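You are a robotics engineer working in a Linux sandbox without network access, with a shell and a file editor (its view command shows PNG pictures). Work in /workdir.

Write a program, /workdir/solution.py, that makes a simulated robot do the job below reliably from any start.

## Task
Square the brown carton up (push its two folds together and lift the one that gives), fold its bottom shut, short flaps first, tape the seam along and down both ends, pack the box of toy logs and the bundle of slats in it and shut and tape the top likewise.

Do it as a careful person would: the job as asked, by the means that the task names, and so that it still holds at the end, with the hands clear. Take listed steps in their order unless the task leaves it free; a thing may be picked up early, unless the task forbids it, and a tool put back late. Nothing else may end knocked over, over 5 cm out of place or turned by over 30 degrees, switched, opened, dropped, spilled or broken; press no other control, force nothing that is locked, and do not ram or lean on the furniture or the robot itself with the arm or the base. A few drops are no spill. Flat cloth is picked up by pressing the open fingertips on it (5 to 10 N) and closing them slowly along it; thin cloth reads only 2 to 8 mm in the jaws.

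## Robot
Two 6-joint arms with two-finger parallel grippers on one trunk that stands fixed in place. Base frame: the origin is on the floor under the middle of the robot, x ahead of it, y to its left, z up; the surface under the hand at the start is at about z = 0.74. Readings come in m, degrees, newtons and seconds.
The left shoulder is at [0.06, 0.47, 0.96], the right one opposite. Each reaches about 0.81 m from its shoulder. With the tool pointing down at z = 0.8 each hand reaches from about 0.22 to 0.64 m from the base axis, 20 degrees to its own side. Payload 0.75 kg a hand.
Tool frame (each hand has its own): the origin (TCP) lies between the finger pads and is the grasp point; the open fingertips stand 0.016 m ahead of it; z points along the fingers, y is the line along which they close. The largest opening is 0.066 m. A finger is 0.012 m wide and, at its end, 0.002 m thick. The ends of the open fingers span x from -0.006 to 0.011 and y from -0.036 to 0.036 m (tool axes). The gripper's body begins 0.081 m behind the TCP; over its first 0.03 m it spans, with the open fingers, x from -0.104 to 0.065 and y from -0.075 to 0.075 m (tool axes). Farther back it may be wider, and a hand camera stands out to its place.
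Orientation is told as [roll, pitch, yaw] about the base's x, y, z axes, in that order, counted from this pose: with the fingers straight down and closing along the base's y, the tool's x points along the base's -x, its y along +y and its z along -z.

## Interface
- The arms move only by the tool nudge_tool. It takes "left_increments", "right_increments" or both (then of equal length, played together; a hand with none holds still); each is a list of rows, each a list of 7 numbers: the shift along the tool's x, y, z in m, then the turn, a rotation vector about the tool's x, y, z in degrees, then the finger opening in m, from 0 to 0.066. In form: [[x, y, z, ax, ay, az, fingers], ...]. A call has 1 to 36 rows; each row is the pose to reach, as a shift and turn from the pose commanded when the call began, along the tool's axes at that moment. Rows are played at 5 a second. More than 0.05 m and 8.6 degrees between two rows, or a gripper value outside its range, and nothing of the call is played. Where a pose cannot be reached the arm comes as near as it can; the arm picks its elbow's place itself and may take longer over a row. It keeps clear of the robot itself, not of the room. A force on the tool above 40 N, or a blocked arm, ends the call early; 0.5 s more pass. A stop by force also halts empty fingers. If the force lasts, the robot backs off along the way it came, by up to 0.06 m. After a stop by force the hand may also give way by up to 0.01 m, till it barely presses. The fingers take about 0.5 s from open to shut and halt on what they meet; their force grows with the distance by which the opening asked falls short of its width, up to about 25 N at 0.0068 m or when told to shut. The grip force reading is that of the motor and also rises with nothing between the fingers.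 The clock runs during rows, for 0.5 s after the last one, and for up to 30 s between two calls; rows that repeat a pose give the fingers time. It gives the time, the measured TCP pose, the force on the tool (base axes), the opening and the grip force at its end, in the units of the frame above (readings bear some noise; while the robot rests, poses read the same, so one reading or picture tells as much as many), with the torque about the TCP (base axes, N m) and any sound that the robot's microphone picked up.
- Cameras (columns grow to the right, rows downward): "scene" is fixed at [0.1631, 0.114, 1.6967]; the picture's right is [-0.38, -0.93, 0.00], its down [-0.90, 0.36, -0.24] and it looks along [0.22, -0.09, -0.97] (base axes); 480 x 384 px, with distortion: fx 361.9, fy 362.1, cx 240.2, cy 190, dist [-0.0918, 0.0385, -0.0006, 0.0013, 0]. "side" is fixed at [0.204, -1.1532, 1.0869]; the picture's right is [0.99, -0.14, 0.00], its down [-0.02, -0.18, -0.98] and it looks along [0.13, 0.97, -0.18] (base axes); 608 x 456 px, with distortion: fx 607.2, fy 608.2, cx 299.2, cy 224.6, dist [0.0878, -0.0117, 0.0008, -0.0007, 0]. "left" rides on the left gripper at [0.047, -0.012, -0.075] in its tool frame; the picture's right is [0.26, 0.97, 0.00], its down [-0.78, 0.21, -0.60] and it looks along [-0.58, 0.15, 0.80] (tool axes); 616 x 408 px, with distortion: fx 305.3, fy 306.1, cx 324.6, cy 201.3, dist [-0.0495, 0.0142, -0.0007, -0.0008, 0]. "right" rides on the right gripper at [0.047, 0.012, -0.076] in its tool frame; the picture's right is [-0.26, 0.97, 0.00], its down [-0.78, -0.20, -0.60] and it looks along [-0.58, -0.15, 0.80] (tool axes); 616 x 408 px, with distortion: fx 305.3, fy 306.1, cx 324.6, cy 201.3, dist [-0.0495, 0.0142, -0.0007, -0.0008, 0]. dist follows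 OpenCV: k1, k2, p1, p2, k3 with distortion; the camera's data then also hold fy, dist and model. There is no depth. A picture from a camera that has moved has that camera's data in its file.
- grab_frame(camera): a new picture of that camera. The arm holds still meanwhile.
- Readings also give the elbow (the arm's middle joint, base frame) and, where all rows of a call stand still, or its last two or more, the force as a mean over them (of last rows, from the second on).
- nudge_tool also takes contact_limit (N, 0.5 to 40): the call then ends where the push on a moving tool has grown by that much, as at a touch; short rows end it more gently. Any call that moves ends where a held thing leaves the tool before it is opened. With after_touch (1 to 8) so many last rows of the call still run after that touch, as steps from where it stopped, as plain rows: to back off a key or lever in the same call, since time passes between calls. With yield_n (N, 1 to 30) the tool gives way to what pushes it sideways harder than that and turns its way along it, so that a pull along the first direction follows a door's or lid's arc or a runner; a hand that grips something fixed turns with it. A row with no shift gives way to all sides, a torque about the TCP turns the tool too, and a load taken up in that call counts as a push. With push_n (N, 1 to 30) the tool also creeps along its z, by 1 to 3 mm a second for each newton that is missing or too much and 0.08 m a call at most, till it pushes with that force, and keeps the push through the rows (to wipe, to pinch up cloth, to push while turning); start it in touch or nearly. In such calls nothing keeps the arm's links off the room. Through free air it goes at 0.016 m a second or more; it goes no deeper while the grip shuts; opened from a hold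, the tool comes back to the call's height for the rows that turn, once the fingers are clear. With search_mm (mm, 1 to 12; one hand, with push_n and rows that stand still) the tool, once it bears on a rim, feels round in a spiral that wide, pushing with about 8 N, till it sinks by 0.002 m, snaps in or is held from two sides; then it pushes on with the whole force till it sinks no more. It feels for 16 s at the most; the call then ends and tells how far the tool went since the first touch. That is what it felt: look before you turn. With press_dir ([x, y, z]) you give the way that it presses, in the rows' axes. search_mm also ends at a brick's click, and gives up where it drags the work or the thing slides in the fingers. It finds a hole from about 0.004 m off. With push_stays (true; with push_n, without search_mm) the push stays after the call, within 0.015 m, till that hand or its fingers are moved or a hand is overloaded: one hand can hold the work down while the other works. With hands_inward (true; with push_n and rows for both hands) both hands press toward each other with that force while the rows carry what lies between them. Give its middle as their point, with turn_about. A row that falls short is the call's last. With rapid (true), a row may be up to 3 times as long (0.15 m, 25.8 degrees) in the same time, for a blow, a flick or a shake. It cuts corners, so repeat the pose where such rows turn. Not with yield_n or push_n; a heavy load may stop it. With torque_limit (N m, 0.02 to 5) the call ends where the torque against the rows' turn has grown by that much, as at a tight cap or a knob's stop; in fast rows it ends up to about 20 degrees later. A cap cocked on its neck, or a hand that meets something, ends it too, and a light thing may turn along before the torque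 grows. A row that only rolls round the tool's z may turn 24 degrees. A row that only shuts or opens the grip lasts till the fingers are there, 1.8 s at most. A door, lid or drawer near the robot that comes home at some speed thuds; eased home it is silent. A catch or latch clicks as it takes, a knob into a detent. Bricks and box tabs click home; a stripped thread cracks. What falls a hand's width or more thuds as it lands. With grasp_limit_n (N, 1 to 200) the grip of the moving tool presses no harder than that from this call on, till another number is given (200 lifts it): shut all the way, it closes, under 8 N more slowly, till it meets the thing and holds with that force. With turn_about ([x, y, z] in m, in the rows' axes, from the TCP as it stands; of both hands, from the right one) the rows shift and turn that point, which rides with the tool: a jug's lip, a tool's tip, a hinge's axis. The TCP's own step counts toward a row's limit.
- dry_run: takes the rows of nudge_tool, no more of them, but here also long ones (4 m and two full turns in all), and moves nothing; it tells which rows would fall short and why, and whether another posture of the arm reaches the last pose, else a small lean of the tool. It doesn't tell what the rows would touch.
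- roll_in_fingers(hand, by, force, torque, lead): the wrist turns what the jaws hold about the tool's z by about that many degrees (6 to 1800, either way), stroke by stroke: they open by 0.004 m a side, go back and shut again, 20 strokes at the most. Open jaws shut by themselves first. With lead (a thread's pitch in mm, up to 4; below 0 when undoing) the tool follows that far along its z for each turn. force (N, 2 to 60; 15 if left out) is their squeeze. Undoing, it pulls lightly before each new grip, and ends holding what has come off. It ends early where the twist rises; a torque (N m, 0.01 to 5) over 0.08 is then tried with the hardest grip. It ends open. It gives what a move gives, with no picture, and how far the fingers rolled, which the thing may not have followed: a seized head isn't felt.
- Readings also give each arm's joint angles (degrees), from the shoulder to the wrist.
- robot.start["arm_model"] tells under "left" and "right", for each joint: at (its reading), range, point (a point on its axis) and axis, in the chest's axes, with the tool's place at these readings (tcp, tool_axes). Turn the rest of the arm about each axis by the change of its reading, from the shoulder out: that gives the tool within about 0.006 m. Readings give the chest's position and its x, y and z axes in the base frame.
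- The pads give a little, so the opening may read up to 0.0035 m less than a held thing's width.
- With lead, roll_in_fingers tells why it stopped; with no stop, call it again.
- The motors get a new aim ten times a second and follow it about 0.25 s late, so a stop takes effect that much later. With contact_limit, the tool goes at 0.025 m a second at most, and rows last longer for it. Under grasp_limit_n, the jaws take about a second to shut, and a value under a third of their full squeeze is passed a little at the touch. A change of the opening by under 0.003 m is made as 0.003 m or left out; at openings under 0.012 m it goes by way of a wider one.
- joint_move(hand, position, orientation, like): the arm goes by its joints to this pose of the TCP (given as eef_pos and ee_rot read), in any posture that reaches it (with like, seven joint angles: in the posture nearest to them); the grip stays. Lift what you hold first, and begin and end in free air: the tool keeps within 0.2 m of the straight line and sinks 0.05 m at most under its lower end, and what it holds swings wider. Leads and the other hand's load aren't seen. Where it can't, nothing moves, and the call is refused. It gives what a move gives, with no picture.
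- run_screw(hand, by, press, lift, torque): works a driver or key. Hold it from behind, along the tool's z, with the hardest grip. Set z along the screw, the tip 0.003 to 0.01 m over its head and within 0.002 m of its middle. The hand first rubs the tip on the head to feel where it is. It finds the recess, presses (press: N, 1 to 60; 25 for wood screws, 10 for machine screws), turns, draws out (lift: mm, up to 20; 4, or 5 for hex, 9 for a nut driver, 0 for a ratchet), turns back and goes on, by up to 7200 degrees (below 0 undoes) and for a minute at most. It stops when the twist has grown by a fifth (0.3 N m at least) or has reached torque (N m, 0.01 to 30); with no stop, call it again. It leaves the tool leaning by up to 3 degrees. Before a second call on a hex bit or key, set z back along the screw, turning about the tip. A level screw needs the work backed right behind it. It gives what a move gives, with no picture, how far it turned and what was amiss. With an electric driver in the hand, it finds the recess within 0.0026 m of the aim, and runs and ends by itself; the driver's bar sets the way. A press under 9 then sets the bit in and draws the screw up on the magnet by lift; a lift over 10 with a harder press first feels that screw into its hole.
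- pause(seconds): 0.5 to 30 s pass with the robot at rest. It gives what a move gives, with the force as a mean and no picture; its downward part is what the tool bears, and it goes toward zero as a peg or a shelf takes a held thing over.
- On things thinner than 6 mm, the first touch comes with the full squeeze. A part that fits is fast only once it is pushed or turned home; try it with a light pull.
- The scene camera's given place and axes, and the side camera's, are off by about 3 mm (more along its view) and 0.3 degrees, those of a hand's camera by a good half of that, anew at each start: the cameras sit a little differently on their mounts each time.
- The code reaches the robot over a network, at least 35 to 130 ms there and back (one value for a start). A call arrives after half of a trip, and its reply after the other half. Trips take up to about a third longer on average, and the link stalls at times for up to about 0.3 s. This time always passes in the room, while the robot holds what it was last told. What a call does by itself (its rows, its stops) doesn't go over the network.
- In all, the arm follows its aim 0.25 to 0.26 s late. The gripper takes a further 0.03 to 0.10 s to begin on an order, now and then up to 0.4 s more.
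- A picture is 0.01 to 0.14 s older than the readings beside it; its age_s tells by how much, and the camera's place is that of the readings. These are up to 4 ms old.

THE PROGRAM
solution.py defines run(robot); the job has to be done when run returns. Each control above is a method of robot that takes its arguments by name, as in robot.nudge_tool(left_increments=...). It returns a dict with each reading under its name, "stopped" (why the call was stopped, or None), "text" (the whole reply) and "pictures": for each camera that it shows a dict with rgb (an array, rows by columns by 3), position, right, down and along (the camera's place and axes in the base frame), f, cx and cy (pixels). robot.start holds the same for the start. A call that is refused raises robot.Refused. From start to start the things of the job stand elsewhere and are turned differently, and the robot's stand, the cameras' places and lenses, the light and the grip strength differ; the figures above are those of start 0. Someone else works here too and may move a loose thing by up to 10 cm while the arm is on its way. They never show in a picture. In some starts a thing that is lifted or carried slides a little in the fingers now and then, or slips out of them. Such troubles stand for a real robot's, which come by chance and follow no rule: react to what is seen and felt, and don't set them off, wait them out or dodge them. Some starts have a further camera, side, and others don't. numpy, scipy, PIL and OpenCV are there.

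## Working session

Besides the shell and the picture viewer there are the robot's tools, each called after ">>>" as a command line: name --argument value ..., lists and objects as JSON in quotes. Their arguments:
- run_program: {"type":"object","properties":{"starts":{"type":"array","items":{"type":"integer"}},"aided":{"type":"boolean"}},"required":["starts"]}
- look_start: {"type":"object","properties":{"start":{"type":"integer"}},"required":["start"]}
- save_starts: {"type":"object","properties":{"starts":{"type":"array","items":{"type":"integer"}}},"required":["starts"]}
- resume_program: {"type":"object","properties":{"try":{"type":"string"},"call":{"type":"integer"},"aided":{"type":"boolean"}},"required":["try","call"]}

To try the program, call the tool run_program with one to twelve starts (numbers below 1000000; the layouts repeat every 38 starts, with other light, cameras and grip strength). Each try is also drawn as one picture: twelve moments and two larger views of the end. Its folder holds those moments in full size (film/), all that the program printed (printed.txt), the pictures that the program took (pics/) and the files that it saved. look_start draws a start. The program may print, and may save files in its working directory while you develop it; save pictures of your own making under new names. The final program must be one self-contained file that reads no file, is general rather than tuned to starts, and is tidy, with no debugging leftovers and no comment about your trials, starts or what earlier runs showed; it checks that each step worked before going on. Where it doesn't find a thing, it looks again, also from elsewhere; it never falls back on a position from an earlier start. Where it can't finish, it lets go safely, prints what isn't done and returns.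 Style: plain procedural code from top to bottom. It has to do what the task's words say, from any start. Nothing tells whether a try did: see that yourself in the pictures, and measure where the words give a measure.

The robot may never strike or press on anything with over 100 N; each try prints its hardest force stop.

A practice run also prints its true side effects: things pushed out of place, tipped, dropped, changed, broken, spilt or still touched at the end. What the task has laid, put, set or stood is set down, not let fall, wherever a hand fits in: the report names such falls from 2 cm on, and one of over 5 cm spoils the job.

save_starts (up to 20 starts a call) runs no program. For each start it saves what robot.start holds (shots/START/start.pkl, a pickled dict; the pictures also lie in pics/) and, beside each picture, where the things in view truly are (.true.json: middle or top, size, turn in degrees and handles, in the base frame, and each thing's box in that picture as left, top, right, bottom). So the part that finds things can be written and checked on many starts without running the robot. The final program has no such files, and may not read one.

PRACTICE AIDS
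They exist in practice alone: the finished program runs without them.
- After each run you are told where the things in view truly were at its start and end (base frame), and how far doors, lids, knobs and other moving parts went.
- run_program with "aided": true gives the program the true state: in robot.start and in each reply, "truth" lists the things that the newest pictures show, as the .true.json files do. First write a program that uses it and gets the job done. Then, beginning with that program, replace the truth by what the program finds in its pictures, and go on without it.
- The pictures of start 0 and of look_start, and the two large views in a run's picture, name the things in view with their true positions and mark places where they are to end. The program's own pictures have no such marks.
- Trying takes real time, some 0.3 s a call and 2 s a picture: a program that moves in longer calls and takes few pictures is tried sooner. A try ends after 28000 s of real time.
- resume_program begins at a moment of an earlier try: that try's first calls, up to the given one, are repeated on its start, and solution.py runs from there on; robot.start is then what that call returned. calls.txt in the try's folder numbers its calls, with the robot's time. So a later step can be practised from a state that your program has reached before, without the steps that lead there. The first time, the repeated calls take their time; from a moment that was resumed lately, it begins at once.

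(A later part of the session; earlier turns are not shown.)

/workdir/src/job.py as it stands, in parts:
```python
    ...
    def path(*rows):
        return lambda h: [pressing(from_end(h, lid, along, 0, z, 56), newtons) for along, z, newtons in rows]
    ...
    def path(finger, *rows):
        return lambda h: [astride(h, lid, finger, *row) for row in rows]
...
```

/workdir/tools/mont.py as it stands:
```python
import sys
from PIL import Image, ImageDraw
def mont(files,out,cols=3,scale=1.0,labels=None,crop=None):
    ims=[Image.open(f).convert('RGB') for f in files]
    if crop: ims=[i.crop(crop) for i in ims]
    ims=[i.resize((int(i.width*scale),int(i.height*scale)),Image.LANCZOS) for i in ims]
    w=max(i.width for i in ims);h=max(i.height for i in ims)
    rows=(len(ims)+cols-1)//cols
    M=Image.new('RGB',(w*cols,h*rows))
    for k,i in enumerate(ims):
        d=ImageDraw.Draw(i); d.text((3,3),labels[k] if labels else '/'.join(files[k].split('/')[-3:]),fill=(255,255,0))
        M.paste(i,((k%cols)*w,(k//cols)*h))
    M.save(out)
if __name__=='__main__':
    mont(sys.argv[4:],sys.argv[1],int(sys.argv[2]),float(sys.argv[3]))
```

View /workdir/v/a.png

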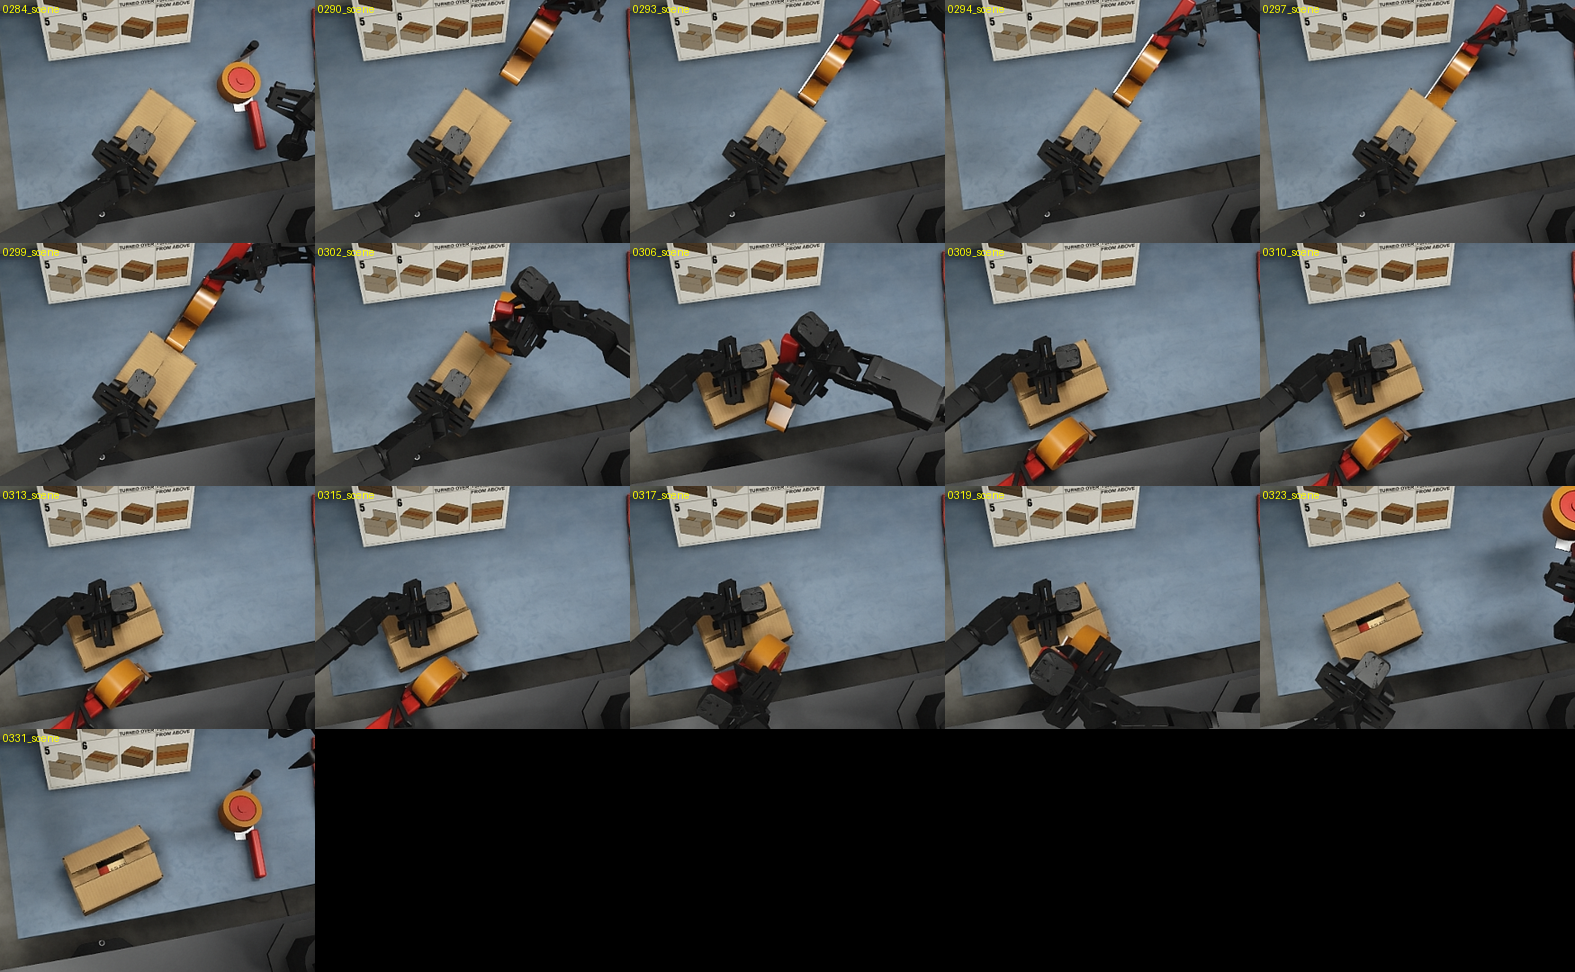

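```bash
cd /workdir; for s in 32 33 4 9 18; do echo "--- $s"; grep "roller\|heard\|gun pry" runs/067_start$s/log.txt | sed -E 's/^#[0-9]+ t[0-9]+ \| (.) .* (w[0-9.]+)/   \1 \2/; s/ (b|f|l|r)(t|b)=.*//; s/ lw=.*//; s/\| C.*//; s/pic [0-9]+ roller//; s/ +/ /g' | tr '\n' ';' | sed 's/; gun pry/\n gun pry/g'; echo; done
```

```text
--- 32
 gun pry -0.1 piv 2.5 [ 34 1 -10]; [-146 0 -44] read [-146 -1 -43] lean -48 pry -0 piv -1
 gun pry -0.2 piv -0.6 [ 34 -1 -10]; r w21.7 heard: rip; [-120 -1 -44] read [-119 0 -41] lean -45 pry 1 piv -0; [-113 -2 14] read [-108 2 19] lean -32 pry 2 piv 1; r w21.6 heard: snap, rip, rip, rip; r w21.6 heard: rip; [ 0 -4 14] read [-3 7 13] lean -11 pry -0 piv 3; r w21.6 heard: rip, rip, rip; [97 -2 14] read [93 6 13] lean -12 pry -1 piv 2; [125 -9 -8] read [117 0 -2] lean 63 pry -1 piv 2
 gun pry -1.3 piv 1.8 [ 38 4 -13]; [121 -10 -56] read [111 0 -48] lean 62 pry -2 piv 2; [120 -14 -61] read [107 1 -48] lean 60 pry -4 piv 4; r w22.0 heard: snap; [129 -13 -47] read [110 1 -42] lean 25 pry -4 piv 4; [156 -16 51] read [139 -1 51] lean 11 pry -4 piv 4
 gun pry -1.6 piv 0.3 [ 35 -4 -12]
 gun pry -0.3 piv 1.4 [ 33 0 -10]; [-146 -2 -43] read [-145 -1 -43] lean -48 pry -0 piv 0
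 gun pry -0.1 piv 0.2 [ 33 0 -10]; r w21.7 heard: rip; [-122 -1 -47] read [-120 -1 -42] lean -45 pry 2 piv -0; [-115 0 11] read [-107 1 19] lean -32 pry 3 piv 0; r w21.6 heard: snap, rip, rip, rip, rip; r w21.6 heard: rip; [ 0 0 16] read [-5 10 14] lean -11 pry -1 piv 3; r w21.6 heard: rip, rip, rip; [97 0 15] read [92 8 14] lean -12 pry -1 piv 2; [126 -13 -9] read [118 -1 -2] lean 63 pry -2 piv 3
 gun pry -1.9 piv 2.3 [ 36 3 -13]; [123 -11 -57] read [114 1 -49] lean 62 pry -2 piv 3; r w22.7 heard: rip, snap, rip; [124 -14 -67] read [106 1 -48] lean 58 pry -6 piv 3; [133 -14 -48] read [110 1 -41] lean 24 pry -6 piv 4; r w22.6 heard: snap; [157 -2 49] read [138 0 51] lean 10 pry -5 piv -0
 gun pry -1.7 piv 0.2 [ 33 -4 -13];
--- 33
 gun pry -0.7 piv 0.6 [ 35 0 -14]; [-146 0 -46] read [-145 -1 -44] lean -48 pry 0 piv -0
 gun pry 0.3 piv -0.4 [ 35 -2 -15]; [-121 0 -48] read [-119 -1 -44] lean -45 pry 2 piv -0; [-113 0 11] read [-107 1 17] lean -33 pry 2 piv 1; r w21.6 heard: rip, rip, rip; r w21.6 heard: rip; [-1 1 15] read [-3 7 14] lean -11 pry -1 piv 3; r w21.9 heard: rip, rip, rip; [100 6 15] read [95 12 14] lean -13 pry -1 piv 3; [122 -3 -12] read [118 0 -3] lean 62 pry -2 piv 2
 gun pry -2.2 piv 2.3 [ 32 0 -10]; [122 -15 -61] read [114 0 -49] lean 60 pry -4 piv 6; r w23.2 heard: rip; [123 -26 -68] read [106 1 -49] lean 57 pry -7 piv 9; [135 -17 -49] read [113 1 -43] lean 23 pry -6 piv 7; [156 4 48] read [140 1 51] lean 10 pry -5 piv 1; r w21.6 heard: snap
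 gun pry -1.4 piv 0.4 [ 33 2 -12]
 gun pry -0.1 piv 0.5 [ 37 -1 -15]; [-145 -2 -42] read [-145 0 -42] lean -48 pry -0 piv 0
 gun pry -0.4 piv 0.4 [ 37 -1 -15]; r w21.9 heard: rip; [-121 0 -46] read [-119 0 -42] lean -45 pry 1 piv -0; [-114 2 11] read [-109 1 17] lean -33 pry 2 piv -0; r w28.1 heard: snap, rip; [-117 -11 -5] read [-51 4 0] lean 15 pry 18 piv 7; l w0.0 heard: rip; [ 93 -44 1] read [91 2 2] lean -11 pry -1 piv 13; [119 -46 -9] read [118 1 -2] lean 62 pry -2 piv 13
 gun pry -1.8 piv 13.5 [ 24 -1 -14]; [107 -47 -52] read [106 0 -45] lean 63 pry -2 piv 13; [ 99 -49 -54] read [ 98 -1 -47] lean 63 pry -2 piv 14; [115 -46 -47] read [111 1 -43] lean 27 pry -2 piv 13; [147 -46 49] read [141 1 51] lean 12 pry -2 piv 13
 gun pry -2.4 piv 2.7 [ 27 1 -19];
--- 4
 gun pry -0.5 piv 1.0 [ 33 3 -11]; [-146 -1 -46] read [-146 -1 -43] lean -47 pry 0 piv -0
 gun pry 0.3 piv -0.1 [ 32 3 -11]; [-121 -3 -46] read [-119 -1 -44] lean -45 pry 1 piv 1; r w21.8 heard: rip, rip; [-111 -2 15] read [-108 0 17] lean -34 pry 1 piv 0; r w21.6 heard: rip, rip, rip; r w21.6 heard: rip; [-1 0 15] read [-4 6 11] lean -11 pry -1 piv 1; r w21.6 heard: rip, rip, rip; [96 0 14] read [93 9 11] lean -12 pry -0 piv 2; [125 -10 -3] read [118 0 -3] lean 63 pry -1 piv 2
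 gun pry -1.1 piv 1.6 [ 37 2 -16]; [122 -13 -48] read [114 1 -47] lean 62 pry -1 piv 3; r w22.1 heard: rip; [123 -23 -54] read [108 1 -48] lean 60 pry -4 piv 6; [130 -21 -43] read [115 0 -45] lean 25 pry -4 piv 5; [152 -10 54] read [139 1 50] lean 12 pry -3 piv 2; r w21.6 heard: snap
 gun pry -0.1 piv 0.2 [ 36 -1 -12];
--- 9
 gun pry -0.1 piv 1.4 [39 -2 -9]; [-145 -2 -41] read [-146 0 -43] lean -48 pry -0 piv 0
 gun pry -0.3 piv 0.2 [ 39 -1 -10]; r w21.8 heard: rip; [-121 -2 -45] read [-120 0 -43] lean -46 pry 1 piv 1; r w21.8 heard: rip, rip; [-112 -2 14] read [-107 0 18] lean -33 pry 2 piv 1; r w21.8 heard: rip, rip, rip; [-2 -2 15] read [-3 6 13] lean -11 pry -0 piv 2; l w0.0 heard: rip; r w21.8 heard: rip, rip, rip; [96 1 15] read [93 11 12] lean -12 pry -1 piv 3; [121 -11 -4] read [118 0 -2] lean 63 pry -1 piv 3
 gun pry -0.9 piv 2.6 [ 41 -2 -12]; r w21.8 heard: rip, rip; [122 -16 -55] read [114 1 -48] lean 61 pry -3 piv 4; r w22.0 heard: snap; [129 -19 -43] read [119 0 -43] lean 25 pry -3 piv 5; [146 -17 54] read [138 1 52] lean 13 pry -2 piv 5
 gun pry -0.3 piv -0.4 [ 36 -2 -12];
--- 18
 gun pry -0.4 piv -0.5 [ 30 5 -11]; [-147 -1 -47] read [-147 -1 -43] lean -47 pry 0 piv -0
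 gun pry 0.3 piv -0.2 [ 28 3 -12]; r w21.9 heard: rip; [-121 -3 -48] read [-118 0 -43] lean -44 pry 2 piv 1; [-112 0 15] read [-108 1 18] lean -33 pry 2 piv 0; r w21.6 heard: snap, rip, rip, rip; r w21.6 heard: rip; [-1 0 14] read [-4 5 11] lean -11 pry -0 piv 2; l w0.0 heard: rip, rip; r w21.6 heard: rip, rip, rip; [96 0 14] read [92 6 11] lean -12 pry -1 piv 2; [127 -3 -4] read [118 -1 -3] lean 62 pry -2 piv 1
 gun pry -2.1 piv 0.8 [ 34 0 -11]; [125 -2 -55] read [112 0 -49] lean 60 pry -4 piv 1; r w23.2 heard: rip; [125 0 -62] read [107 1 -49] lean 58 pry -6 piv 0; [133 -3 -46] read [111 0 -43] lean 23 pry -6 piv 1; r w22.7 heard: snap; [157 -4 52] read [139 0 50] lean 10 pry -5 piv 1
 gun pry -0.4 piv -0.3 [33 0 -9];
```

```bash
cd /workdir; grep -H "FIND sealed\|FIND shut" runs/067_start{32,33,4,9,18}/log.txt | cut -c1-80; cat > /tmp/t2.py <<'EOF'
import sys,re,glob; sys.path.insert(0,'/workdir/tools')
from mont import mont
fs=[]
for s in (32,33,4,9,18):
    L=[l for l in open(f'runs/067_start{s}/log.txt') if 'FIND sealed' in l or 'FIND shut' in l]
    for k in ((1,4) if s==32 else (1,)):
        a,b=map(int,re.search(r'pics (\d+)-(\d+)',L[k]).groups())
        fs+=[glob.glob(f'runs/067_start{s}/p{n:04d}_*.png')[0] for n in range(a,b+1)]
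from PIL import Image
ims=[]
for f in fs:
    i=Image.open(f); 
    i=i.crop((130,60,430,330)) if 'scene' in f else i.crop((190,30,490,300))
    i.resize((450,405),Image.LANCZOS).save(f'/tmp/c{len(ims)}.png'); ims.append(f'/tmp/c{len(ims)}.png')
mont(ims,'v/a.png',6,0.72,[f[9:] for f in fs])
EOF
python3 /tmp/t2.py
```

```text
runs/067_start32/log.txt:  FIND sealed pics 90-91
runs/067_start32/log.txt:  FIND sealed pics 144-146 gun[ 565 -423  769   -5    0
runs/067_start32/log.txt:  FIND sealed pics 151-153
runs/067_start32/log.txt:  FIND shut pics 263-264
runs/067_start32/log.txt:  FIND shut pics 315-317
runs/067_start33/log.txt:  FIND sealed pics 90-91
runs/067_start33/log.txt:  FIND sealed pics 144-146
runs/067_start33/log.txt:  FIND sealed pics 151-153
runs/067_start33/log.txt:  FIND shut pics 279-280 logs[ 369 -154  768  133    0]
runs/067_start33/log.txt:  FIND shut pics 331-333 logs[371 -61 768 104   0] slat
runs/067_start4/log.txt:  FIND sealed pics 105-106
runs/067_start4/log.txt:  FIND sealed pics 159-161
runs/067_start4/log.txt:  FIND sealed pics 166-168
runs/067_start9/log.txt:  FIND sealed pics 105-106
runs/067_start9/log.txt:  FIND sealed pics 155-157
runs/067_start9/log.txt:  FIND sealed pics 162-164
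runs/067_start18/log.txt:  FIND sealed pics 90-91
runs/067_start18/log.txt:  FIND sealed pics 144-146
runs/067_start18/log.txt:  FIND sealed pics 151-153
```

View /workdir/v/a.png

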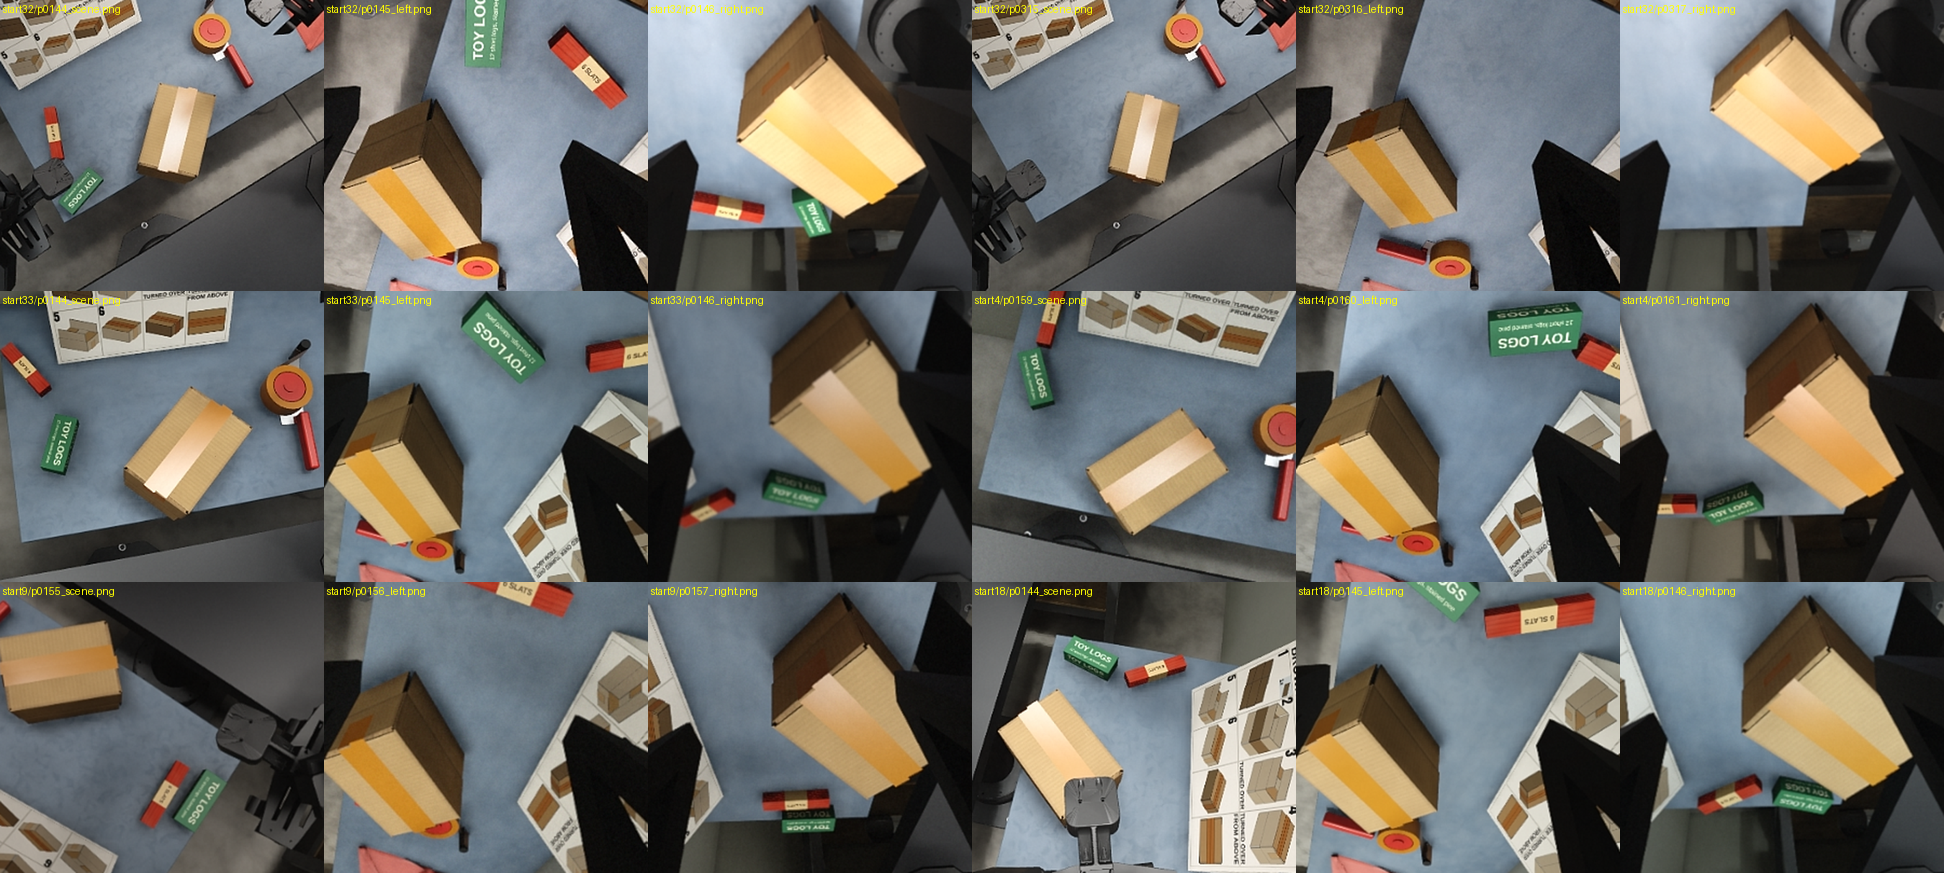

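```bash
cd /workdir && wc -l src/*.py && cat src/core.py
```

```text
   328 src/core.py
   296 src/core_h1.py
   252 src/core_old.py
   142 src/dev.py
   131 src/dev_h1.py
   133 src/dev_old.py
   430 src/job.py
   274 src/job_h1.py
   164 src/see.py
  2150 total
import numpy as np
import cv2
from scipy.spatial.transform import Rotation as Rot

HANDS = ("left", "right")
CAMERAS = ("scene", *HANDS)
SIDE = {"left": -1, "right": 1}
X, Y, UP = np.eye(3)
TOOL_DOWN = np.diag([-1.0, 1.0, -1.0])
TOOL_IN_WRIST = np.array([[0.0, 0.0, 1.0], [0.0, 1.0, 0.0], [-1.0, 0.0, 0.0]])
UPPER_ARM, UPPER_BEND, FOREARM, HAND = 0.3059, 11.23, 0.3, 0.1997
JOINT_LOW = np.array([-175, -104, 13, -173, -103, -173])
JOINT_HIGH = np.array([175, 69, 176, 173, 124, 173])
NEUTRAL = (10.0, -5.0, 95.0, 0.0, 80.0, 0.0)
OPEN = 0.066
HAND_POINTS = np.array([(x, y, z) for xs, ys, zs in (((0.002,), (-0.036, 0.036), (0.016, -0.02, -0.05)),
                                                     ((-0.03, 0.03), (-0.075, -0.025, 0.025, 0.075), (-0.081, -0.14)),
                                                     ((-0.104, -0.07, 0.065), (-0.025, 0.025), (-0.078, -0.115)),
                                                     ((-0.035, 0.035), (-0.035, 0.035), (-0.2,)))
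                        for x in xs for y in ys for z in zs])
SLACK = np.array([0.17, 0.3, 0.48, 0.15, 0.27, 0.2])
SAG = np.array([[0, 0, 0], [1.055, 0.754, 0.181], [0, 0.401, 0.035], [0, 0, 0.545], [0, 0, 0.29], [0, 0, 0]])
LOAD_SAG = np.array([0, 1.15, 0.5, 3.5, 2.3, 3.0])
SOFTNESS = np.array([0.26, 0.3, 0.18, 0.7, 0.2, 3.0])
S = {}


class Unfinished(Exception):
    pass


def unit(v):
    return np.asarray(v, float) / np.linalg.norm(v)


def turn(axis, degrees):
    return cv2.Rodrigues(unit(axis) * np.radians(degrees))[0]


def level(heading):
    return np.array([np.cos(np.radians(heading)), np.sin(np.radians(heading)), 0.0])


def heading_of(v):
    return float(np.degrees(np.arctan2(v[1], v[0])))


def wrap(angle, period=360):
    return (angle + period / 2) % period - period / 2


def aim(heading, dip, roll=0.0):
    """Tool axes with the fingers pointing along heading, dip degrees below the horizon."""
    return turn(UP, heading) @ turn(Y, dip - 90) @ TOOL_DOWN @ turn(UP, roll)


def shoulder(h):
    return np.array([0.06, -0.47 * SIDE[h], 0.96])


def links(h, q):
    """The axes of the six joints, the directions of upper arm, forearm and hand, and the tool's axes."""
    s = SIDE[h]
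    waist = turn(UP, s * q[0])
    fore = waist @ turn(Y, q[1] + q[2] - 90) @ turn(X, s * q[3])
    hand = fore @ turn(Y, q[4]) @ turn(X, s * q[5])
    joints = np.array([s * UP, waist[:, 1], waist[:, 1], s * fore[:, 0], fore[:, 1], s * hand[:, 0]])
    return joints, np.array([waist @ turn(Y, q[1] + UPPER_BEND) @ UP, fore[:, 0], hand[:, 0]]), hand @ TOOL_IN_WRIST


def forward(h, q):
    _, limbs, axes = links(h, q)
    return shoulder(h) + np.array([UPPER_ARM, FOREARM, HAND]) @ limbs, axes


def sag(h, q):
    """By how many degrees each joint gives under the weight of the arm and of what the hand carries."""
    joints, limbs, axes = links(h, q)
    levers = SAG @ limbs
    if S["load"][h] is not None:
        from_wrist = HAND * limbs[2] + axes @ S["load"][h]
        from_elbow = from_wrist + FOREARM * limbs[1]
        from_shoulder = from_elbow + UPPER_ARM * limbs[0]
        levers += LOAD_SAG[:, None] * np.array([from_shoulder] * 2 + [from_elbow] + [from_wrist] * 3)
    return np.sum(joints * np.cross(UP, levers), axis=1)


def strain(h, q, push):
    """By how many degrees each joint has to be led on for the tool to push with the given force."""
    joints, limbs, _ = links(h, q)
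    levers = np.cumsum((np.array([[UPPER_ARM], [FOREARM], [HAND]]) * limbs)[::-1], axis=0)[[2, 2, 1, 0, 0, 0]]
    return SOFTNESS * np.sum(joints * np.cross(levers, push), axis=1)


def inverse(h, p, axes, near):
    """Joint angles for a tool pose, nearest to the given ones; None if the arm is too short."""
    s = SIDE[h]
    w = p - HAND * axes[:, 2] - shoulder(h)
    d = np.linalg.norm(w)
    if d >= UPPER_ARM + FOREARM:
        return None
    lift = np.degrees(np.arcsin(w[2] / d) + np.arccos((UPPER_ARM ** 2 + d * d - FOREARM ** 2) / (2 * UPPER_ARM * d)))
    bend = np.degrees(np.arccos((UPPER_ARM ** 2 + FOREARM ** 2 - d * d) / (2 * UPPER_ARM * FOREARM)))
    arm = [s * heading_of(w), 90 - lift - UPPER_BEND, 180 - bend + UPPER_BEND]
    m = (turn(UP, s * arm[0]) @ turn(Y, arm[1] + arm[2] - 90)).T @ axes @ TOOL_IN_WRIST.T
    a, b, c = np.degrees([np.arctan2(m[1, 0], -m[2, 0]), np.arccos(np.clip(m[0, 0], -1, 1)), np.arctan2(m[0, 1], m[0, 2])])
    ways = [np.array(arm + [s * a, b, s * c]), np.array(arm + [s * a + 180, -b, s * c + 180])]
    ways = sorted((near + wrap(q - near) for q in ways), key=lambda q: np.abs(q - near).sum())
    return ways[0] if within(h, ways[0]) or abs(near[4]) > 20 else wrap(ways[1])


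def note(reply):
    """Keeps a reply's readings, with the tool poses corrected by the joints' offsets."""
    for h in HANDS:
        if h + "_eef_pos" in reply:
            axes = Rot.from_euler("xyz", reply[h + "_ee_rot"], degrees=True).as_matrix() @ TOOL_DOWN
            S["read"][h] = (np.array(reply[h + "_eef_pos"]), axes)
            S["joints"][h] = np.delete(reply[h + "_joint angles"], 2)
            S["at"][h] = true_pose(h, S["read"][h], S["joints"][h], S["offset"][h])
            S["force"][h] = np.array(reply[h + "_ft_force"])
            S["width"][h] = reply[h + "_gripper_width"]
    S["heard"] += reply.get("heard", "")
    return reply


def true_pose(h, read, joints, offset):
    (p0, r0), (p1, r1) = forward(h, joints), forward(h, joints + offset)
    return read[0] + p1 - p0, r1 @ r0.T @ read[1]


def begin(robot):
    S.update(robot=robot, read={}, at={}, joints={}, force={}, width={}, heard="", things={},
             mount={camera: np.zeros(6) for camera in CAMERAS},
             offset={h: np.zeros(6) for h in HANDS}, lead={h: np.zeros(6) for h in HANDS},
             grip={h: OPEN for h in HANDS}, push={h: np.zeros(3) for h in HANDS}, load={h: None for h in HANDS})
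    note(robot.start)
    S["sent"] = dict(S["read"])
    S["goal"] = dict(S["joints"])
    S["cmd"] = dict(S["at"])


def set_offsets(h, offset):
    S["goal"][h] = S["goal"][h] + offset - S["offset"][h]
    S["offset"][h] = np.array(offset, float)
    S["cmd"][h] = forward(h, S["goal"][h])
    S["at"][h] = true_pose(h, S["read"][h], S["joints"][h], S["offset"][h])


def between(a, b, t):
    swing = Rot.from_matrix(a[1].T @ b[1]).as_rotvec()
    return (a[0] + (b[0] - a[0]) * t, a[1] @ Rot.from_rotvec(swing * t).as_matrix(),
            *(u + (v - u) * t for u, v in zip(a[2:], b[2:])))


def gap(a, b):
    return np.linalg.norm(b[0] - a[0]), np.degrees(Rot.from_matrix(a[1].T @ b[1]).magnitude())


def within(h, q):
    return q is not None and np.all(JOINT_LOW < q - S["offset"][h]) and np.all(q - S["offset"][h] < JOINT_HIGH)


def plan_rows(h, poses):
    """Turns true poses into rows of (joints, lead against the joints' friction, pose to send, opening)."""
    q, lead, rows = S["goal"][h], S["lead"][h], []
    for p, axes, grip, push in poses:
        new = inverse(h, p, axes, q)
        if not within(h, new):
            raise Unfinished(f"the {h} hand can't reach {np.round(p, 3)}")
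        give = sag(h, new)
        slack = SLACK + np.eye(6)[1] * 0.6 * abs(give[1])
        lead = np.clip(lead + 8 * (new - q), -slack, slack)
        q = new
        rows.append((q, lead, forward(h, q - S["offset"][h] - give + lead + strain(h, q, push)), grip, push))
    return rows


def play(rows):
    """Plays planned rows and keeps track of where the command lies afterwards."""
    for k in range(0, len(next(iter(rows.values()))), 36):
        part = {h: r[k:k + 36] for h, r in rows.items()}
        args = {}
        for h, r in part.items():
            p0, r0 = S["sent"][h]
            args[h + "_increments"] = [
                [*map(float, r0.T @ (p - p0)), *map(float, Rot.from_matrix(r0.T @ axes).as_rotvec(degrees=True)),
                 float(np.clip(grip, 0, OPEN))] for _, _, (p, axes), grip, _ in r]
        reply = note(S["robot"].nudge_tool(**args))
        short = next((f"{key}: {text}" for key, text in reply.items() if "out of reach" in key), None)
        if reply["stopped"] or short:
            for h in HANDS if reply["stopped"] else part:
                rest_at(h, S["joints"][h] + S["offset"][h])
            raise Unfinished(reply["stopped"] or short)
        for h, r in part.items():
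            S["goal"][h], S["lead"][h], S["sent"][h], S["grip"][h], S["push"][h] = r[-1]
            S["cmd"][h] = forward(h, S["goal"][h])
            S["goal"][h] = inverse(h, *S["cmd"][h], S["joints"][h] + S["offset"][h])


def rest_at(h, q):
    """Notes that the command lies where it holds the arm at these true joint angles."""
    S["goal"][h], S["cmd"][h], S["sent"][h] = q, forward(h, q), forward(h, q - S["offset"][h] - sag(h, q))
    S["lead"][h], S["push"][h] = np.zeros(6), np.zeros(3)


def move(left=None, right=None, step=0.03, swing=7.0):
    """Takes one or both hands along straight lines through (position, axes[, opening[, push]]) poses."""
    paths = {h: [p] if isinstance(p, tuple) else list(p) for h, p in zip(HANDS, (left, right)) if p is not None}
    last = {h: (*S["cmd"][h], S["grip"][h], S["push"][h]) for h in paths}
    poses = {h: [] for h in paths}
    for k in range(max(map(len, paths.values()))):
        goal = {}
        for h, path in paths.items():
            w = path[min(k, len(path) - 1)]
            w = (*w, None, np.zeros(3)) if len(w) == 2 else (*w, np.zeros(3))[:4]
            goal[h] = tuple(old if new is None else np.asarray(new, float) for old, new in zip(last[h], w))
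        n = max(int(max(np.divide(gap(last[h], goal[h]), (step, swing)).max(),
                        np.linalg.norm(goal[h][3] - last[h][3]) / 8) - 1e-6) + 1 for h in paths)
        for h in paths:
            poses[h] += [between(last[h], goal[h], (i + 1) / n) for i in range(n)]
        last = goal
    rows = {h: plan_rows(h, poses[h]) for h in paths}
    for h in rows:
        sent = [S["sent"][h]] + [row[2] for row in rows[h]]
        if step > 0.002 and any(d > 0.048 or a > 8.4 for d, a in map(gap, sent, sent[1:])):
            return move(left, right, 0.7 * step, 0.7 * swing)
    play(rows)


def follow(h, q, poses):
    """The joint angles along a path begun in posture q, or None where a joint leaves its range or has to race."""
    way, last = [q], poses[0]
    for pose in poses[1:]:
        d, a = gap(last, pose)
        n = int(max(d / 0.02, a / 6)) + 1
        for i in range(n):
            way.append(inverse(h, *between(last[:2], pose[:2], (i + 1) / n), way[-1]))
            if not within(h, way[-1]) or np.abs(way[-1] - way[-2]).max() > 45:
                return None
        last = pose
    return np.array(way)


def posture(h, poses, spare=0.5):
    """The joint angles at the first pose from which the arm gets through the others best, or None."""
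    q = inverse(h, *poses[0][:2], np.zeros(6))
    options = []
    for start in [] if q is None else (q, wrap(q * [1, 1, 1, 1, -1, 1] + [0, 0, 0, 180, 0, 180])):
        way = follow(h, start, poses) if within(h, start) else None
        if way is not None:
            room = np.minimum(way - S["offset"][h] - JOINT_LOW, JOINT_HIGH - way + S["offset"][h])
            if room.min() > spare:
                cost = np.abs(start - S["goal"][h]).max() - 8 * min(room[:, 3:].min(), 25) + 60 * (start[4] < 0)
                options.append((cost, start))
    return min(options, key=lambda option: option[0])[1] if options else None


def reaches(h, poses, spare=0.5):
    return posture(h, poses, spare) is not None


def glide(h, q):
    """Turns all joints evenly to these angles."""
    steps = int(np.abs(q - S["goal"][h]).max() / 6) + 2
    move(**{h: [forward(h, angles) for angles in np.linspace(S["goal"][h], q, steps)[1:]]}, step=0.04, swing=8)


def swing_to(h, q):
    """Takes an arm by its joints to these joint angles; tells whether the robot found a way."""
    p, axes = forward(h, q - S["offset"][h] - sag(h, q))
    try:
        reply = note(S["robot"].joint_move(
            hand=h, position=p.tolist(), like=np.insert(q, 2, 0).tolist(),
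            orientation=Rot.from_matrix(axes @ TOOL_DOWN).as_euler("xyz", degrees=True).tolist()))
    except S["robot"].Refused:
        return False
    if reply["stopped"]:
        for hand in HANDS:
            rest_at(hand, S["joints"][hand] + S["offset"][hand])
        raise Unfinished(reply["stopped"])
    rest_at(h, q)
    return True


def jump(h, *poses):
    """Takes a hand through free air to the first pose, in a posture that suits the ones to follow."""
    q = posture(h, poses)
    if q is None:
        raise Unfinished(f"the {h} hand can't reach {np.round(poses[0][0], 3)} and go on from there")
    way = follow(h, S["goal"][h], [S["cmd"][h], poses[0]])
    if way is not None and np.abs(way[-1] - q).max() < 1 and np.abs(np.diff(way, axis=0)).max() < 20:
        move(**{h: poses[0]}, step=0.04, swing=8)
    elif swing_to(h, q) or swing_to(h, np.array(NEUTRAL)) and swing_to(h, q):
        move(**{h: poses[0]})
    else:
        raise Unfinished(f"the {h} arm finds no way to {np.round(poses[0][0], 3)}")


def hand_points(poses):
    return np.concatenate([pose[0] + HAND_POINTS @ pose[1].T for pose in poses])


def clearance(points, without=None):
    """How near the points come to the things that have been seen."""
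    return min((np.abs((points - centre) @ axes) - size / 2).max(axis=1).min()
               for name, (centre, axes, size) in S["things"].items() if name != without)


def at(point, axes, part, *opening):
    """The tool pose that brings a part of the hand, given in the tool's axes, to a point."""
    return (point - axes @ part, axes, *opening)


def where(h, part):
    return S["at"][h][0] + S["at"][h][1] @ part


def shifted(pose, by):
    return (pose[0] + by, *pose[1:])


def pressing(pose, newtons):
    return (*pose[:3], -UP * newtons)


def both(path, **options):
    """Moves both hands along the path that a function gives for each."""
    move(**{h: path(h) for h in HANDS}, **options)
```

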